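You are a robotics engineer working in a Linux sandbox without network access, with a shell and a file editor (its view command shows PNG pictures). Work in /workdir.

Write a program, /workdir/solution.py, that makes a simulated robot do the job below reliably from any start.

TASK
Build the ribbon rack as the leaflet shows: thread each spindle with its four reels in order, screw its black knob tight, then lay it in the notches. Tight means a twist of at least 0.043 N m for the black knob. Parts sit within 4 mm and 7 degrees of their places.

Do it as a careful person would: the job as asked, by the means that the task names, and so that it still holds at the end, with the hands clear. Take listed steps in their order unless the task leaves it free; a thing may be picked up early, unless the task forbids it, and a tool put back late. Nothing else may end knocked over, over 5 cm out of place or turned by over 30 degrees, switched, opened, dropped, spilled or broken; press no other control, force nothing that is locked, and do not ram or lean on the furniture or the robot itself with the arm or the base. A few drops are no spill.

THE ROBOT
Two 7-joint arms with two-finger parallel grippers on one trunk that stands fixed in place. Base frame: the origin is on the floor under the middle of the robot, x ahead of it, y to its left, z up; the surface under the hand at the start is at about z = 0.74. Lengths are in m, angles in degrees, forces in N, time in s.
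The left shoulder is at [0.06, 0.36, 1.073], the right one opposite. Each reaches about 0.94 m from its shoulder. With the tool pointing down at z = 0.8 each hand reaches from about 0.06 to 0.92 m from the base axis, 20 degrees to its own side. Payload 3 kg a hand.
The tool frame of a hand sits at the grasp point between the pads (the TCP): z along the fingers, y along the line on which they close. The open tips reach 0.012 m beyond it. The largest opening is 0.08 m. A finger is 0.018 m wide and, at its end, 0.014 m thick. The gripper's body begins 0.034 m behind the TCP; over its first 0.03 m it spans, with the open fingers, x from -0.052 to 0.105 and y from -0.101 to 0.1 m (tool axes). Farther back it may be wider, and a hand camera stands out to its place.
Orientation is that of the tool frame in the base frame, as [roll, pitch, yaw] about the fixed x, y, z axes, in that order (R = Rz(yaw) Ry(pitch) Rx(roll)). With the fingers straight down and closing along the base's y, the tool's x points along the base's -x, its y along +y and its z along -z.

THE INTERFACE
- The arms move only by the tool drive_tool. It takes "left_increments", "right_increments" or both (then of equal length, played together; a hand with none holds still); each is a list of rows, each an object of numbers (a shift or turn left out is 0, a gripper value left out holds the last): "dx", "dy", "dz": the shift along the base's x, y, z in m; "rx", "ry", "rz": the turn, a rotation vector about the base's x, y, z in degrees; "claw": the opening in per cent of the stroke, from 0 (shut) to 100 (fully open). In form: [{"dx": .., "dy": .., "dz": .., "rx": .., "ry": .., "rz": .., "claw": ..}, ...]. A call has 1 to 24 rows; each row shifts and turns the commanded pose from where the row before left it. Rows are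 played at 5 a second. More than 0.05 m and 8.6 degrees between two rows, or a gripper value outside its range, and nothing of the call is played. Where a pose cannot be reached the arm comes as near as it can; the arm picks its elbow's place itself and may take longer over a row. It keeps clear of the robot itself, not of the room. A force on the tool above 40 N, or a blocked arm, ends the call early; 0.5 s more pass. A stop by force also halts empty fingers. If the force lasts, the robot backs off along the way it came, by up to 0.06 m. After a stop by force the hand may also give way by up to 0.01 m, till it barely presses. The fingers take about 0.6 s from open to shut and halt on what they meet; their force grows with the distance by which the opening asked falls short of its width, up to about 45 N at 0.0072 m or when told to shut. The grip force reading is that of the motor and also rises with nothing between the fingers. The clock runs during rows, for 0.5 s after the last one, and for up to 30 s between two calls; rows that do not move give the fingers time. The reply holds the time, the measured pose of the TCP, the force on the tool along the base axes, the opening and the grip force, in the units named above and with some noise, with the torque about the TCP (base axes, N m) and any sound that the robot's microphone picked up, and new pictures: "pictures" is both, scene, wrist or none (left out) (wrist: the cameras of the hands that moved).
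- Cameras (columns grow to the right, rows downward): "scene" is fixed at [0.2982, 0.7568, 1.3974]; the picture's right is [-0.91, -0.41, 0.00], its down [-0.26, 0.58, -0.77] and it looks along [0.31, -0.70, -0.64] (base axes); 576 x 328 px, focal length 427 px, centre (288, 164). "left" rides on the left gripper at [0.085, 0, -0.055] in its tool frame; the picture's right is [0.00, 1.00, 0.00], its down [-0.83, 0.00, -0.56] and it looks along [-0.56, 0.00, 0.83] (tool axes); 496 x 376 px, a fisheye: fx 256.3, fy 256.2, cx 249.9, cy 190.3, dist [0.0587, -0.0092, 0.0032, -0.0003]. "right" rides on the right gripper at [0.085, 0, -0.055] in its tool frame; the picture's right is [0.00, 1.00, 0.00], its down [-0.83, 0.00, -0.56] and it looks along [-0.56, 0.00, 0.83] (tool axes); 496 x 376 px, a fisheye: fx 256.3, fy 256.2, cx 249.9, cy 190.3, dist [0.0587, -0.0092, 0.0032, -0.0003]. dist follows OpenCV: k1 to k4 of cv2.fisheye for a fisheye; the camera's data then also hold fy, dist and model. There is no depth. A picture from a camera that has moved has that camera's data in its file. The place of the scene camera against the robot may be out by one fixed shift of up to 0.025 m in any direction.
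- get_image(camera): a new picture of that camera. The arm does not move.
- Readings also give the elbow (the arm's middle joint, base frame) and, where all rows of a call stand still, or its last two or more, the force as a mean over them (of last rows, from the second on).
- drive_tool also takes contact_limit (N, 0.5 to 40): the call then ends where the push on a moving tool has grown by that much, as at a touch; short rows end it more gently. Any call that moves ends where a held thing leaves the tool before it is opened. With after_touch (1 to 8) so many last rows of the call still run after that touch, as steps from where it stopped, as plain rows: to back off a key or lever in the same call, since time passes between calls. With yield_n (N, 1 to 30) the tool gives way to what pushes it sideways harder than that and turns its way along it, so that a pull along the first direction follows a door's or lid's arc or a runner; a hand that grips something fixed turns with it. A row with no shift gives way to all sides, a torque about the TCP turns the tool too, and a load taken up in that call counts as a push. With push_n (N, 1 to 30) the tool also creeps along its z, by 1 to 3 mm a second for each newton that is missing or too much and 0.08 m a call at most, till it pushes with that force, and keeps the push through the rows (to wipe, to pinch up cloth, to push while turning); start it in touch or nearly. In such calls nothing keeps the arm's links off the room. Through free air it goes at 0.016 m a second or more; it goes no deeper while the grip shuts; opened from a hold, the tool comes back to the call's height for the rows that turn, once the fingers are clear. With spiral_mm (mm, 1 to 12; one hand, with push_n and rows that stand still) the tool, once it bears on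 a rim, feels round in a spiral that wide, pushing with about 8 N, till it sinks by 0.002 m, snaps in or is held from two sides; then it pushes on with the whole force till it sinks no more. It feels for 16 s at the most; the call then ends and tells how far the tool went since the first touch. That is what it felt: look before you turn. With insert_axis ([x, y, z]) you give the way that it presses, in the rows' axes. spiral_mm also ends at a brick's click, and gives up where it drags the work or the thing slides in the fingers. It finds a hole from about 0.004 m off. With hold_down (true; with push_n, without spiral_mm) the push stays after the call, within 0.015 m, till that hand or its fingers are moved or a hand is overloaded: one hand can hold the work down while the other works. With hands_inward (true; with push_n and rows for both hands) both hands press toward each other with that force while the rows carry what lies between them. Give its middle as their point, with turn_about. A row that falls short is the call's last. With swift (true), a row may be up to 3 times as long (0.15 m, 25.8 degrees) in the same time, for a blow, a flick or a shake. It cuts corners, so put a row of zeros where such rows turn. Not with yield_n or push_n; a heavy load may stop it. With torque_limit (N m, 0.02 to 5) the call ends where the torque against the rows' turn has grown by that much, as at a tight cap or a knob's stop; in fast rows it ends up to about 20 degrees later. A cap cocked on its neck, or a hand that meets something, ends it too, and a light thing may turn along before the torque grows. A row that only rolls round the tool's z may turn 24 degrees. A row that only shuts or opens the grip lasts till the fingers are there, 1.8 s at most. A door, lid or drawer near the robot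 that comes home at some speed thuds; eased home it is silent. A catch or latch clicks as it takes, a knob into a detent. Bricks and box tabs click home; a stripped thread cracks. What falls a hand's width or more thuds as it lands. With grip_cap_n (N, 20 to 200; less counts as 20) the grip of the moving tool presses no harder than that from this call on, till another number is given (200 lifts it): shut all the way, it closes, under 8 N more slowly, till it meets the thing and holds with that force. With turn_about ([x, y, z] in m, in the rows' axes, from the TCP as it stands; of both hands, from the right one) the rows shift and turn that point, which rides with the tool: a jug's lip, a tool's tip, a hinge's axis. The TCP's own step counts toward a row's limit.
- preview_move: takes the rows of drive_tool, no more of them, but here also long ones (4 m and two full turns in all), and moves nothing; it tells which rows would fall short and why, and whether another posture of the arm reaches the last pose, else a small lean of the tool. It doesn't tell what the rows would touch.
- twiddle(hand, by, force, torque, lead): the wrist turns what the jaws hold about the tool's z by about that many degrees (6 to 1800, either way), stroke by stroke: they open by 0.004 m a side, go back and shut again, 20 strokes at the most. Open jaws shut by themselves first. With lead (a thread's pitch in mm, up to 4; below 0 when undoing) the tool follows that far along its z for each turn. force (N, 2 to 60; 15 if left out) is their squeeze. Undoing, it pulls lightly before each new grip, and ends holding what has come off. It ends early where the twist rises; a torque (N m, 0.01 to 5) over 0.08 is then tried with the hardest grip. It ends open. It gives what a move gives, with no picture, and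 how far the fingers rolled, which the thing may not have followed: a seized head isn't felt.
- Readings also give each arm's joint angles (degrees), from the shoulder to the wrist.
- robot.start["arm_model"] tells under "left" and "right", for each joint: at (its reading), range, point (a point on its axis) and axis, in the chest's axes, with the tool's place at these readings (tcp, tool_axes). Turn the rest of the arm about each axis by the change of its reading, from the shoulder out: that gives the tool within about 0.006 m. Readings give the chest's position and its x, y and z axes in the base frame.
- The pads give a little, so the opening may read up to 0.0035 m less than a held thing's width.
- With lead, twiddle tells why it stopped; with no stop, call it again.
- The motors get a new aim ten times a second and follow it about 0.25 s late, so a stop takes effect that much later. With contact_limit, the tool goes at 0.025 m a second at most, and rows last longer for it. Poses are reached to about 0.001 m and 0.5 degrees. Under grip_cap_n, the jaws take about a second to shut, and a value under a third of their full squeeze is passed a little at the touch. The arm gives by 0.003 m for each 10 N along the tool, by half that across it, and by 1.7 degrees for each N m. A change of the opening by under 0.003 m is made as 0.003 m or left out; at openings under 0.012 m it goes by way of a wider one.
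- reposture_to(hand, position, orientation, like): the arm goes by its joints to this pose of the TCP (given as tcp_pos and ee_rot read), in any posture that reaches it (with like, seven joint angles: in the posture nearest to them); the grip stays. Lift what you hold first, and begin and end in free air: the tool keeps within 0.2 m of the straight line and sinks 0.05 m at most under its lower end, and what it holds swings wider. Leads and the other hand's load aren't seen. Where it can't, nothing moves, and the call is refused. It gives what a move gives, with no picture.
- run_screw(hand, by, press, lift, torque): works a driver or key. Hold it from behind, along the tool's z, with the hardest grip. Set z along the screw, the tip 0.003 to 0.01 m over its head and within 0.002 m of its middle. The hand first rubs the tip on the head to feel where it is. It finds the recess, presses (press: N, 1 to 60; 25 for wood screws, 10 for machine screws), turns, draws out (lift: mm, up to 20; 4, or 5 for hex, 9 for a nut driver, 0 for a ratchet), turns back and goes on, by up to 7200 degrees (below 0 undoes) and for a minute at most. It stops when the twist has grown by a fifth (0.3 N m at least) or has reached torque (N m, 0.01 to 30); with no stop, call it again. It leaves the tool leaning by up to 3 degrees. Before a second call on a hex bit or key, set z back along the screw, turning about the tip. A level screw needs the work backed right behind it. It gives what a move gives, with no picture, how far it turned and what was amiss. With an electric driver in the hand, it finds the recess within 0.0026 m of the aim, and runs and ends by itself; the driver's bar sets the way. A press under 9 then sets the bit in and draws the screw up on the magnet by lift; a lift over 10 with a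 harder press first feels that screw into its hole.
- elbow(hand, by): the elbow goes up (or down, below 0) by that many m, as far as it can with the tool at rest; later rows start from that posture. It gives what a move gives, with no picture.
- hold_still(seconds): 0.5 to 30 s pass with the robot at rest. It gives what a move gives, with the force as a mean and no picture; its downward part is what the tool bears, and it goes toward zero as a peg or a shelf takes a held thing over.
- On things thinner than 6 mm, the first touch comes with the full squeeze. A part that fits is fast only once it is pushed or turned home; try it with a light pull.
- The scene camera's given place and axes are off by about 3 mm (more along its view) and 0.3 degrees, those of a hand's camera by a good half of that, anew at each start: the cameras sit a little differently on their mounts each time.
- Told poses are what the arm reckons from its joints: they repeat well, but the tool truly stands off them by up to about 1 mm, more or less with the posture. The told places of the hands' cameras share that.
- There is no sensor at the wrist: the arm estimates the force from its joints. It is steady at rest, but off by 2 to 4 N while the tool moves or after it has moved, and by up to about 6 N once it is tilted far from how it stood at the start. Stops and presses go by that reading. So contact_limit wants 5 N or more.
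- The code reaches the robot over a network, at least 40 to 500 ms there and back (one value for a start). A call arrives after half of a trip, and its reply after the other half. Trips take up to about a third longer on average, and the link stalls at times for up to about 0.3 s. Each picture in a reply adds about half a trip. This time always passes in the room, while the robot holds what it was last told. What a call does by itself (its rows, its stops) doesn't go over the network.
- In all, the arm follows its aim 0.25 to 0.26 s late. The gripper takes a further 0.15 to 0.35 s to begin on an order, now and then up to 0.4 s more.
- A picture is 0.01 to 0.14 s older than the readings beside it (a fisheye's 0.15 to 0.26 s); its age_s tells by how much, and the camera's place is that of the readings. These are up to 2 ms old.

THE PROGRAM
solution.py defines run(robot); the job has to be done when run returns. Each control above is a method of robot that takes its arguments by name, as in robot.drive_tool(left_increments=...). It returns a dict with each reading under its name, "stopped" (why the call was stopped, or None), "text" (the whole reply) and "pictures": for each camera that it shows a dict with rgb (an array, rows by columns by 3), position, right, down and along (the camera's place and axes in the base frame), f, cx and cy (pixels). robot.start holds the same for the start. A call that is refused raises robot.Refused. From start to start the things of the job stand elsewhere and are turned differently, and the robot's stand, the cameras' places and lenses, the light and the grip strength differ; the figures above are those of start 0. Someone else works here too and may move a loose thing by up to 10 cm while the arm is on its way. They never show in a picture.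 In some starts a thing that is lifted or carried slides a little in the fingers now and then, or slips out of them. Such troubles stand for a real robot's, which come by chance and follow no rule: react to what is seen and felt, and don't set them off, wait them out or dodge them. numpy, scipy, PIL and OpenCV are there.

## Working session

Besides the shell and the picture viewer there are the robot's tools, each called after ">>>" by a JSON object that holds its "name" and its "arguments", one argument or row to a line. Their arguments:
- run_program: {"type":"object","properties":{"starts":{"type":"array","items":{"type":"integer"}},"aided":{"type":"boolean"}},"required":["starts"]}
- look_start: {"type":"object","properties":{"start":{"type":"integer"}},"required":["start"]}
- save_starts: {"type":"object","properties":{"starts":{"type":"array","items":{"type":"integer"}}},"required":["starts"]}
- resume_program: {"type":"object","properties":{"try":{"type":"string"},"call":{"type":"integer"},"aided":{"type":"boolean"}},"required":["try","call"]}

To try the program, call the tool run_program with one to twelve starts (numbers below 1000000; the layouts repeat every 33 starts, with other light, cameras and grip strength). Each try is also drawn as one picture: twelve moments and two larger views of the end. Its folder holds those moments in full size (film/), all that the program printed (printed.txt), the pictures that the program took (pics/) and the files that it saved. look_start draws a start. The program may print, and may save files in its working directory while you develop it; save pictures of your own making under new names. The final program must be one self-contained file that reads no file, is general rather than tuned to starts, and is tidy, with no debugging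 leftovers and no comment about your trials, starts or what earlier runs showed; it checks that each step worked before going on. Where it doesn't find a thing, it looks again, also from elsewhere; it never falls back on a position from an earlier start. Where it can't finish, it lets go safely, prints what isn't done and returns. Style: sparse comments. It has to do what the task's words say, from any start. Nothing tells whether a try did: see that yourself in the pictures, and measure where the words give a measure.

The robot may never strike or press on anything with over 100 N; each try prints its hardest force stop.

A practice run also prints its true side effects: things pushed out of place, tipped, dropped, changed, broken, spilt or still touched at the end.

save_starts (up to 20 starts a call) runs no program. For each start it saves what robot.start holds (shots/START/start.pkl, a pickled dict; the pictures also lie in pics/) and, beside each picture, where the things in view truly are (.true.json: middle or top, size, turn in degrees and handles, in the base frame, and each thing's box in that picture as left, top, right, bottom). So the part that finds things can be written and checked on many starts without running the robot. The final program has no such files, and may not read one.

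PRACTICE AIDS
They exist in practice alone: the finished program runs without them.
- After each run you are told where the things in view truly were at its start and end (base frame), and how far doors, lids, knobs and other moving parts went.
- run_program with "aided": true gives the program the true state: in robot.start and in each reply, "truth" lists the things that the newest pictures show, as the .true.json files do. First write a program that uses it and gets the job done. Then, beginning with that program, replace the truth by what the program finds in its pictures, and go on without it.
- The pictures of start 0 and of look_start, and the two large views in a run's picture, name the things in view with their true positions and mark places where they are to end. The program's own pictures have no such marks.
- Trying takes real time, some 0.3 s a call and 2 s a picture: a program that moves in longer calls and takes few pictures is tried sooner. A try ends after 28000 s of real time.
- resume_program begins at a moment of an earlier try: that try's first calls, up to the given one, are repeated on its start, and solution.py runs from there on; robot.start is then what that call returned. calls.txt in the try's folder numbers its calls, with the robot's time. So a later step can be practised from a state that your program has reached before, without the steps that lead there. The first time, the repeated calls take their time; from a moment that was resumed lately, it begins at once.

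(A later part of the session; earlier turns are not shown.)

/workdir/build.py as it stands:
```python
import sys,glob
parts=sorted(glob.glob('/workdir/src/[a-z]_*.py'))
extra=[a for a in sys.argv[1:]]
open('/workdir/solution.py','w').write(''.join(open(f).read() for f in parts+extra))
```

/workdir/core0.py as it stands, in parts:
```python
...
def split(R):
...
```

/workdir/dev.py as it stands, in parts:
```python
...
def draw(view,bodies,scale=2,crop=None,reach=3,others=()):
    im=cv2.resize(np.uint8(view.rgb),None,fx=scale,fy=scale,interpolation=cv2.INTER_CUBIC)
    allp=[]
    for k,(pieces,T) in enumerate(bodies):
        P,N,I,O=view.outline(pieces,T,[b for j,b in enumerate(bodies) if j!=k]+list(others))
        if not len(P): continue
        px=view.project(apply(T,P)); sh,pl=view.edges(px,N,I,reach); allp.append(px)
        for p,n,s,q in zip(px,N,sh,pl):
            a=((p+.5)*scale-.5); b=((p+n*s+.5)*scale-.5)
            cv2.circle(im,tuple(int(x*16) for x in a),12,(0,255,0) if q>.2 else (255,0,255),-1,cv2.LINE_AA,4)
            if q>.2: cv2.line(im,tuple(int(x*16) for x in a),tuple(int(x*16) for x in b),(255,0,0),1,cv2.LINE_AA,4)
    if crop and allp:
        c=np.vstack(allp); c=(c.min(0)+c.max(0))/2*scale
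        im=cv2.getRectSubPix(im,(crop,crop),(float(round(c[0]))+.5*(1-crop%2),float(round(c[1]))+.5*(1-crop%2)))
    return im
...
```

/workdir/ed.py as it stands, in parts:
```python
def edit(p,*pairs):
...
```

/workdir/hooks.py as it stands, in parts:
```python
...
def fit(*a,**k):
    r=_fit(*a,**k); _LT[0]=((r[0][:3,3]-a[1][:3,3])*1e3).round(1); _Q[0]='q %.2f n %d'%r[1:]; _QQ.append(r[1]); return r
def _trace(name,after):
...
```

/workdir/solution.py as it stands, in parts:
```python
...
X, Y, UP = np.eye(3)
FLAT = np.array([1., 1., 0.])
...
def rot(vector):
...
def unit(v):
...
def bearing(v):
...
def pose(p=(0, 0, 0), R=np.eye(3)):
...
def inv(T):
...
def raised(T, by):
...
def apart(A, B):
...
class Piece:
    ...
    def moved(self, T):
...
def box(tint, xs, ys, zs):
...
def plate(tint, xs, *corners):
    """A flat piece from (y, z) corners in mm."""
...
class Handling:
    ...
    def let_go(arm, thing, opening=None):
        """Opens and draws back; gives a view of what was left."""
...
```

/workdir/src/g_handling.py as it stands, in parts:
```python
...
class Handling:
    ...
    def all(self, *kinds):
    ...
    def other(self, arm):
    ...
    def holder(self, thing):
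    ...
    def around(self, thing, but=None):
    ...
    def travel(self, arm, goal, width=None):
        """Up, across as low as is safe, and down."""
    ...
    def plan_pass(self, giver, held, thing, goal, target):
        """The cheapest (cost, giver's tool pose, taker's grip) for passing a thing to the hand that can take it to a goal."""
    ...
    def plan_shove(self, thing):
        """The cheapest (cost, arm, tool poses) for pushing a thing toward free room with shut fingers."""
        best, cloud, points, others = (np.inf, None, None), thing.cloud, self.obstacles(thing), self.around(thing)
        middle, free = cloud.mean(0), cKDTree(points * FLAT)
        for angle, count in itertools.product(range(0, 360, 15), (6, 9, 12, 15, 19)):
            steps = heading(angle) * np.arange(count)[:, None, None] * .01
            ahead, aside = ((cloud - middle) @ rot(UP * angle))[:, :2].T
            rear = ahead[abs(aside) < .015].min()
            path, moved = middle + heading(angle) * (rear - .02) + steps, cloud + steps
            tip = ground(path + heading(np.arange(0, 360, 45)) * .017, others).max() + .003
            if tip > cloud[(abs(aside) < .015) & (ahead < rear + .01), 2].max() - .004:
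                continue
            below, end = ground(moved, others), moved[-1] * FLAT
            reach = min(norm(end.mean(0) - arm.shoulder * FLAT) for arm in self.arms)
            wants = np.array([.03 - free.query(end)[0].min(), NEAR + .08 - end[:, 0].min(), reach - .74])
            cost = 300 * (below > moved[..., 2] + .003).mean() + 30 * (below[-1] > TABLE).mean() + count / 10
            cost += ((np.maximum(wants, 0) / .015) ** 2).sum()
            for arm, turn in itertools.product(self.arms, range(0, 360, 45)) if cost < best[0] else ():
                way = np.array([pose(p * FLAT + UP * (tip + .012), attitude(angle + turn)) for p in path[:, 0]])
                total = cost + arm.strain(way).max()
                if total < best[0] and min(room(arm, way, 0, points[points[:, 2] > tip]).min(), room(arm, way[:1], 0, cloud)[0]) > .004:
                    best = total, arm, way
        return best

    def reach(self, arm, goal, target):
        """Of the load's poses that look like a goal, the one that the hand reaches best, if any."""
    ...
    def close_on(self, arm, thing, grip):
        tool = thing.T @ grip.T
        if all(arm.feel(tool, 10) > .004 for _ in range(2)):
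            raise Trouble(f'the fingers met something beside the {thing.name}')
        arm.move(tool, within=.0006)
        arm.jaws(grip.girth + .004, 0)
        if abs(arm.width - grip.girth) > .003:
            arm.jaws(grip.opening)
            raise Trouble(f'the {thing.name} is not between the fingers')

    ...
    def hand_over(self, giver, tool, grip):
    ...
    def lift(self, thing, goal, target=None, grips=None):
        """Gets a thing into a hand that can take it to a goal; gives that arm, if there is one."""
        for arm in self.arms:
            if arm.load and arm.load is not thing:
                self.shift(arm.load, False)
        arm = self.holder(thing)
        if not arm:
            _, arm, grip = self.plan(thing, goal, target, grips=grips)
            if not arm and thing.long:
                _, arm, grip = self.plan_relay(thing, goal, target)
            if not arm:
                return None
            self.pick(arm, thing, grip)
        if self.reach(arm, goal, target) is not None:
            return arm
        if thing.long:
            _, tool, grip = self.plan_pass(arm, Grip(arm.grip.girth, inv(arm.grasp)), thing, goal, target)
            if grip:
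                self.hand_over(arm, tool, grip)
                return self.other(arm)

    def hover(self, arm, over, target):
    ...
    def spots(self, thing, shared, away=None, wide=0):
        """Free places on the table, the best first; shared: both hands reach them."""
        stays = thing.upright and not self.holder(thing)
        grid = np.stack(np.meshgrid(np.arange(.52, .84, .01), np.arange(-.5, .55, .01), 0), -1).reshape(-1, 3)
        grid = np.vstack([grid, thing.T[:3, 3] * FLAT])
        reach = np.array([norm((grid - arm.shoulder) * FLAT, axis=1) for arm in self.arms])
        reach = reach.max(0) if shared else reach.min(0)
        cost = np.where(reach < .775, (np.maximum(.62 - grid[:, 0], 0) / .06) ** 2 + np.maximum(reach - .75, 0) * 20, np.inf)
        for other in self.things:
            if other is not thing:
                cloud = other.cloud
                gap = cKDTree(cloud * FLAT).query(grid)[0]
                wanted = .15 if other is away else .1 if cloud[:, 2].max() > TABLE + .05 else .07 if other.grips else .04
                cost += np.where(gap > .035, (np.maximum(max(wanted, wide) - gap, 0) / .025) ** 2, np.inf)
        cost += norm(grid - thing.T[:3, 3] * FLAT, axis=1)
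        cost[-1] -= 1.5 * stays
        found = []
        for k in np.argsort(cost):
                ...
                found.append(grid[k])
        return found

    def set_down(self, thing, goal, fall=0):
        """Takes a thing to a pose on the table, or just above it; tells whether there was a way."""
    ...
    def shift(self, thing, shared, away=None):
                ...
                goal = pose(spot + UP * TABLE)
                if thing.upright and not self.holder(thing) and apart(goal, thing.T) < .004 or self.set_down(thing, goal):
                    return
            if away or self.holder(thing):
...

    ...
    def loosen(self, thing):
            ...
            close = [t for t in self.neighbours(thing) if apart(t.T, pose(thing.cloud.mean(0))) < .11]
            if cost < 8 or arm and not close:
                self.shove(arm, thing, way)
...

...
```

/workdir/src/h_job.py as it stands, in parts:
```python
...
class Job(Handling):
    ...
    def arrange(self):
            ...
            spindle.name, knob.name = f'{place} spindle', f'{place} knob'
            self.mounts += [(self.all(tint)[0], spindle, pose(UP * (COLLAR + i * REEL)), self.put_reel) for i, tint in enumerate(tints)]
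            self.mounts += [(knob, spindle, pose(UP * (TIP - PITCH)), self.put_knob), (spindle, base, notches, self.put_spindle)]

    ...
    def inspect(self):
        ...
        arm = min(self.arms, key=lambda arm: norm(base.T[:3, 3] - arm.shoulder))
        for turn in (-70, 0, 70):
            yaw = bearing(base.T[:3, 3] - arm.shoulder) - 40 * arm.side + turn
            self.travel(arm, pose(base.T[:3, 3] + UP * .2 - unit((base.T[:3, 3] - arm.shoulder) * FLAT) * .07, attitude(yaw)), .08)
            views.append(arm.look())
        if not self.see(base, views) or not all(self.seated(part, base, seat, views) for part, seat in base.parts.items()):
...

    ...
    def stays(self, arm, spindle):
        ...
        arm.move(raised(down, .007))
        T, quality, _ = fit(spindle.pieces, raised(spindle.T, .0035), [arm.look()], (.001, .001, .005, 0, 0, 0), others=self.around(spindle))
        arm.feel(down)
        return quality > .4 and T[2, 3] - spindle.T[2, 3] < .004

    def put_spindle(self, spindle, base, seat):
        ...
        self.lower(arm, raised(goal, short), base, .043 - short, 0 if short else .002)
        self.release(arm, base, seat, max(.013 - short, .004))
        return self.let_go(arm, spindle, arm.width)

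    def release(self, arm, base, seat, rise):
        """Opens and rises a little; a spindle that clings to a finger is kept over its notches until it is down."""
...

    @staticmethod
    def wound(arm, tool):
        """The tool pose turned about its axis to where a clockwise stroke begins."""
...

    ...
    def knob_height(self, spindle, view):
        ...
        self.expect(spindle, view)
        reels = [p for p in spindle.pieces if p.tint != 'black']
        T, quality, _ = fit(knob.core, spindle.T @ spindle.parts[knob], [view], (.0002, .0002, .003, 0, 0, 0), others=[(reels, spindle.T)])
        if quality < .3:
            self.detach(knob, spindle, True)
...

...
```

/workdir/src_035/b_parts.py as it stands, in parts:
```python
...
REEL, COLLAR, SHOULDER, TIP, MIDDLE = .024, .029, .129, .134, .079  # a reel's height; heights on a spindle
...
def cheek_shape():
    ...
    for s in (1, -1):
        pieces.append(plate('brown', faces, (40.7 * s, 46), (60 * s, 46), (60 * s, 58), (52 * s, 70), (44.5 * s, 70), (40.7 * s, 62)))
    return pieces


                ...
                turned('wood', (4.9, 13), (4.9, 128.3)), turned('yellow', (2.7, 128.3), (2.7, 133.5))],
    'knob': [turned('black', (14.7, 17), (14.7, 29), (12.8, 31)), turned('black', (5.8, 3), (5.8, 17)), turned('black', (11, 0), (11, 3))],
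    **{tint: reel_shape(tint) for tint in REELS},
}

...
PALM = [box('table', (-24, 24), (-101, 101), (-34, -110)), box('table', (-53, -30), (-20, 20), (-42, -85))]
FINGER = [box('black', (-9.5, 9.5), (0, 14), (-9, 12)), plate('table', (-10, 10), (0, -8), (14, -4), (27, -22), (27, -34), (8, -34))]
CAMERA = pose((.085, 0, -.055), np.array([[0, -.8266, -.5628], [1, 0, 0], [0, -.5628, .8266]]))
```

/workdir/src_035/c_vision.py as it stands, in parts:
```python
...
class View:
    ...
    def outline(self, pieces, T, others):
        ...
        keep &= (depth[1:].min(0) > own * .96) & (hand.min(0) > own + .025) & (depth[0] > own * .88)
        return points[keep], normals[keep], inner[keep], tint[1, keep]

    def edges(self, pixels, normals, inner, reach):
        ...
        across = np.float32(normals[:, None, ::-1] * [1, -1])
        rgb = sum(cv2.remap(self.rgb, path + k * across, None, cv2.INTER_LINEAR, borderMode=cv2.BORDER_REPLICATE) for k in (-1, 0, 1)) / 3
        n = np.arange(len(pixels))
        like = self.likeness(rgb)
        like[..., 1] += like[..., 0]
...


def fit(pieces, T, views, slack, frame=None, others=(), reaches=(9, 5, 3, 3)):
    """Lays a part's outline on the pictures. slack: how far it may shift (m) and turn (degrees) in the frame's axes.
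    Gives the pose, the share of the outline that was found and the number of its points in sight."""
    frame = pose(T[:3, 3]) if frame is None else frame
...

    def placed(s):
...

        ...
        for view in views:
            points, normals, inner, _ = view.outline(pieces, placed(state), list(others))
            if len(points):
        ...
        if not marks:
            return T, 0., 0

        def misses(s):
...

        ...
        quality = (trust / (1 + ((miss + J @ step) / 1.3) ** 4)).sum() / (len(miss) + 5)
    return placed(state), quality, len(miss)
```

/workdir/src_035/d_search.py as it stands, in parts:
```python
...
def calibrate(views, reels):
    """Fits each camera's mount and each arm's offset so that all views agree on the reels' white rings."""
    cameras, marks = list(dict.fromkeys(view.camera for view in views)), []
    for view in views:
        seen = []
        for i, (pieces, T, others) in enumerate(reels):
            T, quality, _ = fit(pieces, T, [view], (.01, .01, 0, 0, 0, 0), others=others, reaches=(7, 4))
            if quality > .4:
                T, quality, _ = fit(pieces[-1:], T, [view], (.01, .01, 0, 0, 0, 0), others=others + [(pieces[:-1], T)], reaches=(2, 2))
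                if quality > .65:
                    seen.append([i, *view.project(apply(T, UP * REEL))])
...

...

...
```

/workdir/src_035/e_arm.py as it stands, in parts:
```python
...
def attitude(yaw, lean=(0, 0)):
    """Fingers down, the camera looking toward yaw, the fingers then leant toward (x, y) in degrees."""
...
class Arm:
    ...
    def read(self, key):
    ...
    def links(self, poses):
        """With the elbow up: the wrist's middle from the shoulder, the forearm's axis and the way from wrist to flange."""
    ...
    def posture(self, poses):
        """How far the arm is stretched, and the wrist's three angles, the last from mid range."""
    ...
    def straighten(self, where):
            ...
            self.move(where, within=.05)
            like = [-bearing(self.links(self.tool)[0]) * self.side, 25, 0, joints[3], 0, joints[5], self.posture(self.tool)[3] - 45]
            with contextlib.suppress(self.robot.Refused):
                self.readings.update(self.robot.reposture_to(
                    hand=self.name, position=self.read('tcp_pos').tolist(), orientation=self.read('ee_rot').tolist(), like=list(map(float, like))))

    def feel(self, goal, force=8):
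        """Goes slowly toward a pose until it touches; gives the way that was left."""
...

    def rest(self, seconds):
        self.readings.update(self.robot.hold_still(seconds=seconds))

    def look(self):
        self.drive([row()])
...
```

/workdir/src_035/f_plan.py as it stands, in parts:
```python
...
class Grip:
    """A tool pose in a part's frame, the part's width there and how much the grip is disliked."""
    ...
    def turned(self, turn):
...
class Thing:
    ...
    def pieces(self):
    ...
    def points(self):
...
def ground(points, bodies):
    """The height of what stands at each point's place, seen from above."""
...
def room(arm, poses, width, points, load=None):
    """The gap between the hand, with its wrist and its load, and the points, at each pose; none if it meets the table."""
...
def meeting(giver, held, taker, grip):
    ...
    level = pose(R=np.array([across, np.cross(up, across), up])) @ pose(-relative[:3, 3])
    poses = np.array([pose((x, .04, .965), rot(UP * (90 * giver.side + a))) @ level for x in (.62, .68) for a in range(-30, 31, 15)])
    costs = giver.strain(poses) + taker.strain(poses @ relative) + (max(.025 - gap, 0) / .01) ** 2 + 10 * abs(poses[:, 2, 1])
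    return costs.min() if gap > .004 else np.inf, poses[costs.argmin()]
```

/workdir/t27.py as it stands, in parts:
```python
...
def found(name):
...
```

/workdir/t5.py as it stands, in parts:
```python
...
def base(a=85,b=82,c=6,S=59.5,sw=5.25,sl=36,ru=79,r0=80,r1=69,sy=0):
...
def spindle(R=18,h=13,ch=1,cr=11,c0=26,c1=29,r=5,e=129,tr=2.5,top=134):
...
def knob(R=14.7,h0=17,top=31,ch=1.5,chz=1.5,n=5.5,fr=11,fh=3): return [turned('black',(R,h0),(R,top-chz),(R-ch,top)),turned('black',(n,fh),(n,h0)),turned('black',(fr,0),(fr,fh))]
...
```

```bash
cd /workdir && cat > /tmp/e5.py <<'EOF'
from ed import edit
edit('src/g_handling.py',
("""        if self.reach(arm, goal, target) is not None:
            return arm
        if thing.long:
            _, tool, grip = self.plan_pass(arm, Grip(arm.grip.girth, inv(arm.grasp)), thing, goal, target)
            if grip:
                self.hand_over(arm, tool, grip)
                return self.other(arm)
""","""        if thing.long and self.reach(arm, goal, target) is None:
            _, tool, grip = self.plan_pass(arm, Grip(arm.grip.girth, inv(arm.grasp)), thing, goal, target)
            if grip:
                self.hand_over(arm, tool, grip)
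                arm = self.other(arm)
        return None if self.reach(arm, goal, target) is None else arm
"""),
("""                if total < best[0] and min(room(arm, way, 0, points[points[:, 2] > tip]).min(), room(arm, way[:1], 0, cloud)[0]) > .004:
                    best = total, arm, way
""","""                if total < best[0] and min(*room(arm, way, 0, tall), *room(arm, way[:1], 0, cloud)) > .004:
                    best = total, arm, way
"""),
("""            below, end = ground(moved, others), moved[-1] * FLAT
""","""            below, end, tall = ground(moved, others), moved[-1] * FLAT, points[points[:, 2] > tip]
"""),
("""        stays = thing.upright and not self.holder(thing)
""","""        standing = thing.upright and not self.holder(thing)
"""),
("cost[-1] -= 1.5 * stays","cost[-1] -= 1.5 * standing"),
("""                if thing.upright and not self.holder(thing) and apart(goal, thing.T) < .004 or self.set_down(thing, goal):
""","""                there = thing.upright and not self.holder(thing) and apart(goal, thing.T) < .004
                if there or self.set_down(thing, goal):
"""),
("if cost < 8 or arm and not close:","if cost < 8 or (arm and not close):"),
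("""        if all(arm.feel(tool, 10) > .004 for _ in range(2)):
""","""        if all(arm.feel(tool, 10) > .004 for _ in range(2)):  # a single stop may be noise in the force reading
"""))
edit('src/b_parts.py',
("""        pieces.append(plate('brown', faces, (40.7 * s, 46), (60 * s, 46), (60 * s, 58), (52 * s, 70), (44.5 * s, 70), (40.7 * s, 62)))
""","""        horn = (40.7, 46), (60, 46), (60, 58), (52, 70), (44.5, 70), (40.7, 62)
        pieces.append(plate('brown', faces, *((y * s, z) for y, z in horn)))
"""),
("""    'knob': [turned('black', (14.7, 17), (14.7, 29), (12.8, 31)), turned('black', (5.8, 3), (5.8, 17)), turned('black', (11, 0), (11, 3))],
""","""    'knob': [turned('black', (14.7, 17), (14.7, 29), (12.8, 31)), turned('black', (5.8, 3), (5.8, 17)),
             turned('black', (11, 0), (11, 3))],
"""),
("""FINGER = [box('black', (-9.5, 9.5), (0, 14), (-9, 12)), plate(""","""FINGER = [box('black', (-9.5, 9.5), (0, 14), (-9, 12)),
          plate("""))
edit('src/c_vision.py',
("""        rgb = sum(cv2.remap(self.rgb, path + k * across, None, cv2.INTER_LINEAR, borderMode=cv2.BORDER_REPLICATE) for k in (-1, 0, 1)) / 3
""","""        rgb = sum(cv2.remap(self.rgb, path + k * across, None, cv2.INTER_LINEAR, borderMode=cv2.BORDER_REPLICATE)
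                  for k in (-1, 0, 1)) / 3
"""),
("""        \"\"\"Points on the visible outline of a part, their normals in the picture and the tints inside and outside.\"\"\"""",
 """        \"\"\"Points on the visible outline of a part, their normals in the picture and the tint inside.\"\"\""""),
("return points[keep], normals[keep], inner[keep], tint[1, keep]","return points[keep], normals[keep], inner[keep]"),
("points, normals, inner, _ = view.outline","points, normals, inner = view.outline"))
edit('dev.py',("P,N,I,O=view.outline","P,N,I=view.outline"))
edit('src/d_search.py',
("""                T, quality, _ = fit(pieces[-1:], T, [view], (.01, .01, 0, 0, 0, 0), others=others + [(pieces[:-1], T)], reaches=(2, 2))
""","""                T, quality, _ = fit(pieces[-1:], T, [view], slack, others=others + [(pieces[:-1], T)], reaches=(2, 2))
"""),
("fit(pieces, T, [view], (.01, .01, 0, 0, 0, 0), others=others, reaches=(7, 4))","fit(pieces, T, [view], slack, others=others, reaches=(7, 4))"),
("""    cameras, marks = list(dict.fromkeys(view.camera for view in views)), []
""","""    cameras, marks = list(dict.fromkeys(view.camera for view in views)), []
    slack = .01, .01, 0, 0, 0, 0
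"""))
edit('src/e_arm.py',
("""            like = [-bearing(self.links(self.tool)[0]) * self.side, 25, 0, joints[3], 0, joints[5], self.posture(self.tool)[3] - 45]
            with contextlib.suppress(self.robot.Refused):
                self.readings.update(self.robot.reposture_to(
                    hand=self.name, position=self.read('tcp_pos').tolist(), orientation=self.read('ee_rot').tolist(), like=list(map(float, like))))
""","""            swing, roll = -bearing(self.links(self.tool)[0]) * self.side, self.posture(self.tool)[3] - 45
            like = [float(angle) for angle in (swing, 25, 0, joints[3], 0, joints[5], roll)]
            with contextlib.suppress(self.robot.Refused):
                self.readings.update(self.robot.reposture_to(
                    hand=self.name, position=self.read('tcp_pos').tolist(), orientation=self.read('ee_rot').tolist(), like=like))
"""))
edit('src/f_plan.py',
("""    poses = np.array([pose((x, .04, .965), rot(UP * (90 * giver.side + a))) @ level for x in (.62, .68) for a in range(-30, 31, 15)])
""","""    places = [pose((x, .04, .965), rot(UP * (90 * giver.side + turn))) for x in (.62, .68) for turn in range(-30, 31, 15)]
    poses = np.array(places) @ level
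"""))
edit('src/h_job.py',
("""            self.mounts += [(self.all(tint)[0], spindle, pose(UP * (COLLAR + i * REEL)), self.put_reel) for i, tint in enumerate(tints)]
""","""            for i, reel in enumerate(self.all(tint)[0] for tint in tints):
                self.mounts.append((reel, spindle, pose(UP * (COLLAR + i * REEL)), self.put_reel))
"""),
("""        for turn in (-70, 0, 70):
            yaw = bearing(base.T[:3, 3] - arm.shoulder) - 40 * arm.side + turn
            self.travel(arm, pose(base.T[:3, 3] + UP * .2 - unit((base.T[:3, 3] - arm.shoulder) * FLAT) * .07, attitude(yaw)), .08)
""","""        outward = unit((base.T[:3, 3] - arm.shoulder) * FLAT)
        for turn in (-70, 0, 70):
            yaw = bearing(outward) - 40 * arm.side + turn
            self.travel(arm, pose(base.T[:3, 3] + UP * .2 - outward * .07, attitude(yaw)), .08)
"""),
("""        T, quality, _ = fit(spindle.pieces, raised(spindle.T, .0035), [arm.look()], (.001, .001, .005, 0, 0, 0), others=self.around(spindle))
""","""        slack = .001, .001, .005, 0, 0, 0
        T, quality, _ = fit(spindle.pieces, raised(spindle.T, .0035), [arm.look()], slack, others=self.around(spindle))
"""),
("""        reels = [p for p in spindle.pieces if p.tint != 'black']
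        T, quality, _ = fit(knob.core, spindle.T @ spindle.parts[knob], [view], (.0002, .0002, .003, 0, 0, 0), others=[(reels, spindle.T)])
""","""        rest = [([p for p in spindle.pieces if p.tint != 'black'], spindle.T)]
        T, quality, _ = fit(knob.core, spindle.T @ spindle.parts[knob], [view], (.0002, .0002, .003, 0, 0, 0), others=rest)
"""))
EOF
PYTHONPATH=. python3 /tmp/e5.py && awk 'length>130{print FILENAME": "FNR": "length}' src/*.py; python3 build.py && python3 -m pyflakes solution.py 2>&1 | head; python3 - <<'EOF'
import ast,re
s=open('/workdir/solution.py').read(); t=ast.parse(s)
names=[n.name for n in ast.walk(t) if isinstance(n,(ast.FunctionDef,ast.ClassDef))]+[x.id for n in t.body if isinstance(n,ast.Assign) for tt in n.targets for x in ast.walk(tt) if isinstance(x,ast.Name)]
print('unused',[n for n in names if len(re.findall(r'\b'+n+r'\b',s))<2], len(s.split('\n')))
EOF
grep -n "fit(" solution.py | grep -v "quality, _ = fit\|^.*def fit"; bash t9s.sh 2 | tr '|' '\n' | grep -v "\[\] [0-9] $"
```

```text
python3.13: No module named pyflakes
unused [] 1518
 
```

```bash
cd /workdir && grep -c hold_still runs/03[1-6]_start*/calls.txt | grep -v ":0" ; cat runs/03[1-6]_start*/printed.txt | grep -c "lower spindle at \[.* 0\.79\|lower spindle at \[.* 0\.80"; grep -h -A3 "lower spindle at \[.* 0\.\(79\|80\)" runs/03[1-6]_start*/printed.txt | grep -c "seated spindle False"
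```

```text
67
0
```

```bash
cd /workdir && cat > /tmp/e6.py <<'EOF'
from ed import edit
import re,glob
s=open('src/h_job.py').read()
a=s.index("    def release(self"); b=s.index("    @staticmethod\n    def wound")
s=s[:a]+s[b:]
open('src/h_job.py','w').write(s)
edit('src/h_job.py',("""        self.release(arm, base, seat, max(.013 - short, .004))
        return self.let_go(arm, spindle, arm.width)
""","""        return self.let_go(arm, spindle, arm.grip.girth + .006)
"""))
edit('src/e_arm.py',("""    def rest(self, seconds):
        self.readings.update(self.robot.hold_still(seconds=seconds))

""",""))
for f in glob.glob('src/*.py'):
    s=open(f).read(); open(f,'w').write(s.replace('T, quality, _ = fit','T, quality = fit'))
edit('src/c_vision.py',("Gives the pose, the share of the outline that was found and the number of its points in sight.","Gives the pose and the share of the outline that was found."),
("return T, 0., 0\n","return T, 0.\n"),("return placed(state), quality, len(miss)","return placed(state), quality"))
edit('hooks.py',("'q %.2f n %d'%r[1:]","'q %.2f'%r[1]"))
edit('t21.py',(" n{q[1]}",""))
EOF
PYTHONPATH=. python3 /tmp/e6.py && python3 build.py && grep -n "fit(" solution.py | grep -v "T, quality = fit" ; python3 t21.py 2 036_start65; timeout 100 python3 t26.py 0 036 ; echo; sed -n '/def put_spindle/,/def wound/p' solution.py; rm -rf src_037; cp -r src src_037
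```

```text
338:def fit(pieces, T, views, slack, frame=None, others=(), reaches=(9, 5, 3, 3)):
036_start65_33 cheek ok e0.7 tilt 0/0 q0.93 19s
036_start65_67 yellow ok e0.7 tilt 158/20 q0.93 7s
036:62 1.7 | 036:65 0.8 | 036:68 1.1 | 036:70 1.2 | 
    def put_spindle(self, spindle, base, seat):
        if not spindle.tight:
            self.tighten(spindle)
            spindle.tight, spindle.grips, spindle.tilts = True, [BY_KNOB] + BY_REELS, [0, 90]
        arm = self.fetch(spindle, base.T @ seat, base)
        goal, short = self.reach(arm, base.T @ seat, base), 0
        for other in [apply(base.T @ T, t.points) for t, T in base.parts.items() if t.kind == 'spindle']:
            short = .006  # the hand stays above the other spindle's reels
            while short < .025 and distance(HAND[2:], raised(goal, short) @ inv(arm.grasp), other) < .003:
                short += .002
        self.lower(arm, raised(goal, short), base, .043 - short, 0 if short else .002)
        return self.let_go(arm, spindle, arm.grip.girth + .006)

    @staticmethod
    def wound(arm, tool):
```

```bash
cd /workdir && ls runs/036_start62 && tail -c 300 runs/036_start62/calls.txt && grep -c "truth\|hooks\|_LOG" solution.py; md5sum solution.py
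```

```text
calls.txt
film
film.png
log.pkl
pics
printed.txt
solution.py

1009 1929.9 s get_image
1010 1931.4 s drive_tool
1011 1933.2 s reposture_to
1012 1936.4 s drive_tool
1013 1937.5 s drive_tool
1014 1937.8 s get_image
1015 1940.9 s drive_tool
1016 1942.0 s drive_tool
1017 1942.4 s get_image
1018 1944.9 s drive_tool
1019 1946.7 s drive_tool
1020 1950.6 s drive_tool
0
225b897d7c8823390bad1bc3e95f5751  solution.py
```

>>> {"name": "run_program", "arguments": {
  "starts": [72,73,74,75,76,77],
  "aided": false
}}

```text
start 72: the program ran to its end; ended at 1084 s after 708 calls; force stops 0; side effects: none; picture: runs/037_start72/film.png
truly, at the start (base frame, m): rack base middle [0.68, -0.01, 0.747], turned -90.0 degrees; notched cheek middle [0.753, 0.206, 0.783], turned -112.0 degrees; notched cheek middle [0.733, 0.156, 0.783], turned -112.0 degrees; wooden spindle middle [0.538, 0.266, 0.807], turned -127.0 degrees; red ribbon reel middle [0.573, -0.38, 0.752], turned -109.0 degrees; orange ribbon reel middle [0.824, -0.278, 0.752], turned -139.0 degrees; yellow ribbon reel middle [0.625, -0.264, 0.752], turned 17.0 degrees; green ribbon reel middle [0.816, -0.044, 0.752], turned -34.0 degrees; wooden spindle middle [0.529, 0.057, 0.807], turned 128.0 degrees; teal ribbon reel middle [0.696, -0.165, 0.752], turned -78.0 degrees; blue ribbon reel middle [0.563, -0.145, 0.752], turned 68.0 degrees; purple ribbon reel middle [0.727, -0.354, 0.752], turned -108.0 degrees; pink ribbon reel middle [0.787, -0.167, 0.752], turned -32.0 degrees; black knob middle [0.6, 0.139, 0.755], turned -176.0 degrees; black knob middle [0.548, -0.052, 0.755], turned 56.0 degrees; cheek block middle [0.743, 0.181, 0.748], turned -112.0 degrees
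truly, at the end (base frame, m): rack base middle [0.679, -0.01, 0.747], turned -90.0 degrees; notched cheek middle [0.679, -0.069, 0.781], turned -90.0 degrees; notched cheek middle [0.679, 0.049, 0.781], turned -90.0 degrees; wooden spindle middle [0.713, 0.002, 0.796], turned 180.0 degrees; red ribbon reel middle [0.644, 0.028, 0.795], turned 0.0 degrees; orange ribbon reel middle [0.644, 0.002, 0.795], turned 0.0 degrees; yellow ribbon reel middle [0.644, -0.023, 0.795], turned 0.0 degrees; green ribbon reel middle [0.644, -0.047, 0.795], turned 0.0 degrees; wooden spindle middle [0.644, 0.003, 0.796], turned 180.0 degrees; teal ribbon reel middle [0.714, 0.028, 0.795], turned 180.0 degrees; blue ribbon reel middle [0.713, 0.002, 0.795], turned 0.0 degrees; purple ribbon reel middle [0.713, -0.023, 0.795], turned -180.0 degrees; pink ribbon reel middle [0.713, -0.047, 0.795], turned 180.0 degrees; black knob middle [0.713, -0.075, 0.796], turned 0.0 degrees; black knob middle [0.644, -0.074, 0.796], turned 180.0 degrees
The rack is built.

start 73: the program ran to its end; ended at 1448 s after 892 calls; force stops 0; side effects: none; picture: runs/037_start73/film.png
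truly, at the start (base frame, m): rack base middle [0.661, 0.198, 0.747], turned 70.0 degrees; notched cheek middle [0.686, 0.416, 0.783], turned -99.0 degrees; notched cheek middle [0.677, 0.362, 0.783], turned -99.0 degrees; wooden spindle middle [0.502, 0.125, 0.807], turned -26.0 degrees; red ribbon reel middle [0.742, -0.026, 0.752], turned 171.0 degrees; orange ribbon reel middle [0.626, -0.054, 0.752], turned -137.0 degrees; yellow ribbon reel middle [0.642, 0.035, 0.752], turned 130.0 degrees; green ribbon reel middle [0.822, 0.055, 0.752], turned 158.0 degrees; wooden spindle middle [0.619, 0.541, 0.807], turned -62.0 degrees; teal ribbon reel middle [0.737, -0.124, 0.752], turned 15.0 degrees; blue ribbon reel middle [0.519, 0.371, 0.752], turned -105.0 degrees; purple ribbon reel middle [0.514, -0.158, 0.752], turned -36.0 degrees; pink ribbon reel middle [0.547, 0.025, 0.752], turned 174.0 degrees; black knob middle [0.519, 0.251, 0.755], turned -30.0 degrees; black knob middle [0.552, 0.531, 0.755], turned 94.0 degrees; cheek block middle [0.681, 0.389, 0.748], turned -99.0 degrees
truly, at the end (base frame, m): rack base middle [0.66, 0.198, 0.747], turned 70.0 degrees; notched cheek middle [0.64, 0.143, 0.781], turned -110.0 degrees; notched cheek middle [0.681, 0.254, 0.781], turned -110.0 degrees; wooden spindle middle [0.612, -0.151, 0.807], turned -45.0 degrees; red ribbon reel middle [0.612, -0.151, 0.781], turned 171.0 degrees; orange ribbon reel middle [0.612, -0.151, 0.805], turned 173.0 degrees; yellow ribbon reel middle [0.612, -0.15, 0.829], turned 149.0 degrees; green ribbon reel middle [0.612, -0.151, 0.853], turned 86.0 degrees; wooden spindle middle [0.619, 0.541, 0.807], turned -62.0 degrees; teal ribbon reel middle [0.737, -0.124, 0.752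], turned 15.0 degrees; blue ribbon reel middle [0.72, 0.479, 0.752], turned -156.0 degrees; purple ribbon reel middle [0.514, -0.158, 0.752], turned -36.0 degrees; pink ribbon reel middle [0.547, 0.025, 0.752], turned 174.0 degrees; black knob middle [0.751, -0.313, 0.754], turned 6.0 degrees; black knob middle [0.552, 0.531, 0.755], turned 94.0 degrees; cheek block middle [0.682, 0.39, 0.748], turned -99.0 degrees
Trouble: the front knob slipped out.
Trouble: the front knob is not where it was.
Trouble: the front knob slipped out.
Trouble: the front knob is not where it was.
Trouble: the fingers met something beside the front knob.
Trouble: the fingers met something beside the front knob.
Trouble: the front knob is not where it was.
Trouble: the fingers met something beside the front knob.
Trouble: the right arm stopped: stopped in row 7 (right hand): the arm was blocked (forearm on something outside); the commanded pose is now the measured one.
Trouble: the right arm stopped: stopped in row 7 (right hand): the arm was blocked (forearm on something outside); the commanded pose is now the measured one.
Not done: the front knob is not on the front spindle; the front spindle is not on the base; the teal reel is not on the back spindle; the blue reel is not on the back spindle; the purple reel is not on the back spindle; the pink reel is not on the back spindle; the back knob is not on the back spindle; the back spindle is not on the base

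start 74: the program ran to its end; ended at 1155 s after 750 calls; force stops 0; side effects: none; picture: runs/037_start74/film.png
truly, at the start (base frame, m): rack base middle [0.68, 0.09, 0.747], turned -90.0 degrees; notched cheek middle [0.755, 0.302, 0.783], turned -90.0 degrees; notched cheek middle [0.755, 0.248, 0.783], turned -90.0 degrees; wooden spindle middle [0.827, 0.122, 0.807], turned -67.0 degrees; red ribbon reel middle [0.651, -0.125, 0.752], turned -43.0 degrees; orange ribbon reel middle [0.743, -0.09, 0.752], turned 98.0 degrees; yellow ribbon reel middle [0.525, 0.019, 0.752], turned 28.0 degrees; green ribbon reel middle [0.539, 0.135, 0.752], turned -43.0 degrees; wooden spindle middle [0.614, 0.24, 0.807], turned -50.0 degrees; teal ribbon reel middle [0.814, -0.101, 0.752], turned -179.0 degrees; blue ribbon reel middle [0.834, -0.246, 0.752], turned 109.0 degrees; purple ribbon reel middle [0.715, -0.233, 0.752], turned -5.0 degrees; pink ribbon reel middle [0.522, -0.101, 0.752], turned -55.0 degrees; black knob middle [0.615, 0.36, 0.755], turned -72.0 degrees; black knob middle [0.757, 0.375, 0.755], turned -127.0 degrees; cheek block middle [0.755, 0.275, 0.748], turned -90.0 degrees
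truly, at the end (base frame, m): rack base middle [0.68, 0.09, 0.747], turned -90.0 degrees; notched cheek middle [0.679, 0.031, 0.781], turned -90.0 degrees; notched cheek middle [0.679, 0.149, 0.781], turned -90.0 degrees; wooden spindle middle [0.646, 0.103, 0.796], turned 180.0 degrees; red ribbon reel middle [0.646, 0.128, 0.795], turned 0.0 degrees; orange ribbon reel middle [0.646, 0.102, 0.795], turned 0.0 degrees; yellow ribbon reel middle [0.646, 0.078, 0.795], turned 0.0 degrees; green ribbon reel middle [0.646, 0.053, 0.795], turned 180.0 degrees; wooden spindle middle [0.714, 0.103, 0.796], turned 180.0 degrees; teal ribbon reel middle [0.714, 0.128, 0.795], turned 180.0 degrees; blue ribbon reel middle [0.714, 0.102, 0.795], turned 0.0 degrees; purple ribbon reel middle [0.714, 0.077, 0.795], turned 0.0 degrees; pink ribbon reel middle [0.714, 0.053, 0.795], turned 0.0 degrees; black knob middle [0.646, 0.026, 0.796], turned 0.0 degrees; black knob middle [0.714, 0.025, 0.796], turned -180.0 degrees
Trouble: the teal reel is not where it was.
The rack is built.

start 75: the program ran to its end; ended at 1206 s after 758 calls; force stops 0; side effects: none; picture: runs/037_start75/film.png
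truly, at the start (base frame, m): rack base middle [0.73, 0.14, 0.747], turned -90.0 degrees; notched cheek middle [0.796, 0.331, 0.783], turned -94.0 degrees; notched cheek middle [0.792, 0.277, 0.783], turned -94.0 degrees; wooden spindle middle [0.535, 0.157, 0.807], turned 50.0 degrees; red ribbon reel middle [0.731, -0.312, 0.752], turned -80.0 degrees; orange ribbon reel middle [0.6, -0.234, 0.752], turned -43.0 degrees; yellow ribbon reel middle [0.733, -0.027, 0.752], turned 143.0 degrees; green ribbon reel middle [0.642, -0.042, 0.752], turned 162.0 degrees; wooden spindle middle [0.681, 0.415, 0.807], turned -82.0 degrees; teal ribbon reel middle [0.828, -0.038, 0.752], turned -178.0 degrees; blue ribbon reel middle [0.553, 0.034, 0.752], turned -74.0 degrees; purple ribbon reel middle [0.915, -0.134, 0.752], turned -77.0 degrees; pink ribbon reel middle [0.637, -0.14, 0.752], turned -97.0 degrees; black knob middle [0.62, 0.263, 0.755], turned 141.0 degrees; black knob middle [0.687, 0.315, 0.755], turned -141.0 degrees; cheek block middle [0.794, 0.304, 0.748], turned -94.0 degrees
truly, at the end (base frame, m): rack base middle [0.73, 0.14, 0.747], turned -90.0 degrees; notched cheek middle [0.73, 0.081, 0.781], turned -90.0 degrees; notched cheek middle [0.729, 0.199, 0.781], turned -90.0 degrees; wooden spindle middle [0.696, 0.152, 0.796], turned 0.0 degrees; red ribbon reel middle [0.696, 0.178, 0.795], turned 0.0 degrees; orange ribbon reel middle [0.696, 0.151, 0.795], turned 0.0 degrees; yellow ribbon reel middle [0.696, 0.127, 0.795], turned 180.0 degrees; green ribbon reel middle [0.696, 0.103, 0.795], turned -180.0 degrees; wooden spindle middle [0.764, 0.152, 0.796], turned 180.0 degrees; teal ribbon reel middle [0.764, 0.178, 0.795], turned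 -5.0 degrees; blue ribbon reel middle [0.764, 0.152, 0.795], turned 180.0 degrees; purple ribbon reel middle [0.764, 0.127, 0.795], turned 0.0 degrees; pink ribbon reel middle [0.764, 0.103, 0.795], turned 180.0 degrees; black knob middle [0.696, 0.075, 0.796], turned -179.0 degrees; black knob middle [0.764, 0.075, 0.796], turned 180.0 degrees
Trouble: the back knob is not where it was.
The rack is built.

start 76: the program ran to its end; ended at 1171 s after 694 calls; force stops 0; side effects: none; picture: runs/037_start76/film.png
truly, at the start (base frame, m): rack base middle [0.675, 0.191, 0.747], turned -85.0 degrees; notched cheek middle [0.761, 0.415, 0.783], turned -117.0 degrees; notched cheek middle [0.737, 0.367, 0.783], turned -117.0 degrees; wooden spindle middle [0.834, 0.102, 0.807], turned 32.0 degrees; red ribbon reel middle [0.626, -0.093, 0.752], turned 140.0 degrees; orange ribbon reel middle [0.528, -0.056, 0.752], turned 18.0 degrees; yellow ribbon reel middle [0.758, -0.124, 0.752], turned -156.0 degrees; green ribbon reel middle [0.535, 0.13, 0.752], turned -156.0 degrees; wooden spindle middle [0.518, 0.246, 0.807], turned 2.0 degrees; teal ribbon reel middle [0.813, -0.019, 0.752], turned 8.0 degrees; blue ribbon reel middle [0.585, -0.221, 0.752], turned 31.0 degrees; purple ribbon reel middle [0.727, 0.011, 0.752], turned -112.0 degrees; pink ribbon reel middle [0.623, 0.05, 0.752], turned -69.0 degrees; black knob middle [0.578, 0.429, 0.755], turned 12.0 degrees; black knob middle [0.637, 0.379, 0.755], turned 135.0 degrees; cheek block middle [0.749, 0.391, 0.748], turned -117.0 degrees
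truly, at the end (base frame, m): rack base middle [0.675, 0.191, 0.747], turned -85.0 degrees; notched cheek middle [0.67, 0.25, 0.781], turned -85.0 degrees; notched cheek middle [0.68, 0.132, 0.781], turned -85.0 degrees; wooden spindle middle [0.64, 0.199, 0.796], turned 5.0 degrees; red ribbon reel middle [0.638, 0.225, 0.795], turned 5.0 degrees; orange ribbon reel middle [0.64, 0.198, 0.795], turned 4.0 degrees; yellow ribbon reel middle [0.642, 0.174, 0.795], turned -175.0 degrees; green ribbon reel middle [0.644, 0.15, 0.795], turned -175.0 degrees; wooden spindle middle [0.708, 0.206, 0.796], turned 6.0 degrees; teal ribbon reel middle [0.705, 0.231, 0.795], turned 5.0 degrees; blue ribbon reel middle [0.708, 0.205, 0.795], turned 5.0 degrees; purple ribbon reel middle [0.71, 0.181, 0.795], turned -175.0 degrees; pink ribbon reel middle [0.712, 0.156, 0.795], turned -175.0 degrees; black knob middle [0.646, 0.123, 0.796], turned -175.0 degrees; black knob middle [0.715, 0.129, 0.796], turned -175.0 degrees; cheek block middle [0.749, 0.391, 0.748], turned -117.0 degrees
The rack is built.

start 77: the program ran to its end; ended at 1151 s after 696 calls; force stops 0; side effects: none; picture: runs/037_start77/film.png
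truly, at the start (base frame, m): rack base middle [0.698, 0.11, 0.747], turned -89.0 degrees; notched cheek middle [0.768, 0.296, 0.783], turned -90.0 degrees; notched cheek middle [0.769, 0.242, 0.783], turned -90.0 degrees; wooden spindle middle [0.71, 0.382, 0.807], turned -81.0 degrees; red ribbon reel middle [0.792, -0.059, 0.752], turned -94.0 degrees; orange ribbon reel middle [0.527, -0.165, 0.752], turned -146.0 degrees; yellow ribbon reel middle [0.748, -0.143, 0.752], turned 40.0 degrees; green ribbon reel middle [0.564, -0.078, 0.752], turned 16.0 degrees; wooden spindle middle [0.549, 0.025, 0.807], turned -8.0 degrees; teal ribbon reel middle [0.6, -0.336, 0.752], turned 7.0 degrees; blue ribbon reel middle [0.614, 0.291, 0.752], turned -64.0 degrees; purple ribbon reel middle [0.758, -0.243, 0.752], turned 48.0 degrees; pink ribbon reel middle [0.846, 0.058, 0.752], turned -68.0 degrees; black knob middle [0.708, -0.055, 0.755], turned -158.0 degrees; black knob middle [0.571, 0.171, 0.755], turned -101.0 degrees; cheek block middle [0.768, 0.269, 0.748], turned -90.0 degrees
truly, at the end (base frame, m): rack base middle [0.698, 0.11, 0.747], turned -89.0 degrees; notched cheek middle [0.699, 0.051, 0.781], turned -89.0 degrees; notched cheek middle [0.697, 0.169, 0.781], turned -89.0 degrees; wooden spindle middle [0.731, 0.124, 0.796], turned -179.0 degrees; red ribbon reel middle [0.663, 0.147, 0.795], turned -179.0 degrees; orange ribbon reel middle [0.664, 0.121, 0.795], turned -179.0 degrees; yellow ribbon reel middle [0.664, 0.096, 0.795], turned 1.0 degrees; green ribbon reel middle [0.665, 0.071, 0.795], turned 1.0 degrees; wooden spindle middle [0.664, 0.121, 0.796], turned 1.0 degrees; teal ribbon reel middle [0.731, 0.149, 0.795], turned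 1.0 degrees; blue ribbon reel middle [0.731, 0.122, 0.795], turned 1.0 degrees; purple ribbon reel middle [0.731, 0.098, 0.795], turned 1.0 degrees; pink ribbon reel middle [0.732, 0.074, 0.795], turned 1.0 degrees; black knob middle [0.732, 0.047, 0.796], turned 1.0 degrees; black knob middle [0.665, 0.044, 0.796], turned 1.0 degrees
The rack is built.
```

```bash
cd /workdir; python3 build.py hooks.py
```

```text
(no output)
```

>>> {"name": "run_program", "arguments": {
  "starts": [73],
  "aided": true
}}

```text
start 73: the program ran to its end; ended at 1152 s after 698 calls; force stops 0; side effects: none; picture: runs/038_start73/film.png
truly, at the start (base frame, m): rack base middle [0.661, 0.198, 0.747], turned 70.0 degrees; notched cheek middle [0.686, 0.416, 0.783], turned -99.0 degrees; notched cheek middle [0.677, 0.362, 0.783], turned -99.0 degrees; wooden spindle middle [0.502, 0.125, 0.807], turned -26.0 degrees; red ribbon reel middle [0.742, -0.026, 0.752], turned 171.0 degrees; orange ribbon reel middle [0.626, -0.054, 0.752], turned -137.0 degrees; yellow ribbon reel middle [0.642, 0.035, 0.752], turned 130.0 degrees; green ribbon reel middle [0.822, 0.055, 0.752], turned 158.0 degrees; wooden spindle middle [0.619, 0.541, 0.807], turned -62.0 degrees; teal ribbon reel middle [0.737, -0.124, 0.752], turned 15.0 degrees; blue ribbon reel middle [0.519, 0.371, 0.752], turned -105.0 degrees; purple ribbon reel middle [0.514, -0.158, 0.752], turned -36.0 degrees; pink ribbon reel middle [0.547, 0.025, 0.752], turned 174.0 degrees; black knob middle [0.519, 0.251, 0.755], turned -30.0 degrees; black knob middle [0.552, 0.531, 0.755], turned 94.0 degrees; cheek block middle [0.681, 0.389, 0.748], turned -99.0 degrees
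truly, at the end (base frame, m): rack base middle [0.661, 0.198, 0.747], turned 70.0 degrees; notched cheek middle [0.64, 0.143, 0.781], turned -110.0 degrees; notched cheek middle [0.681, 0.254, 0.781], turned -110.0 degrees; wooden spindle middle [0.688, 0.175, 0.796], turned 160.0 degrees; red ribbon reel middle [0.679, 0.151, 0.795], turned -20.0 degrees; orange ribbon reel middle [0.688, 0.175, 0.795], turned -20.0 degrees; yellow ribbon reel middle [0.697, 0.199, 0.795], turned -20.0 degrees; green ribbon reel middle [0.705, 0.221, 0.795], turned 159.0 degrees; wooden spindle middle [0.624, 0.197, 0.796], turned -20.0 degrees; teal ribbon reel middle [0.614, 0.174, 0.795], turned 160.0 degrees; blue ribbon reel middle [0.624, 0.199, 0.795], turned -21.0 degrees; purple ribbon reel middle [0.632, 0.221, 0.795], turned -20.0 degrees; pink ribbon reel middle [0.641, 0.244, 0.795], turned 159.0 degrees; black knob middle [0.714, 0.247, 0.796], turned 160.0 degrees; black knob middle [0.65, 0.27, 0.796], turned 160.0 degrees; cheek block middle [0.681, 0.389, 0.748], turned -99.0 degrees
```

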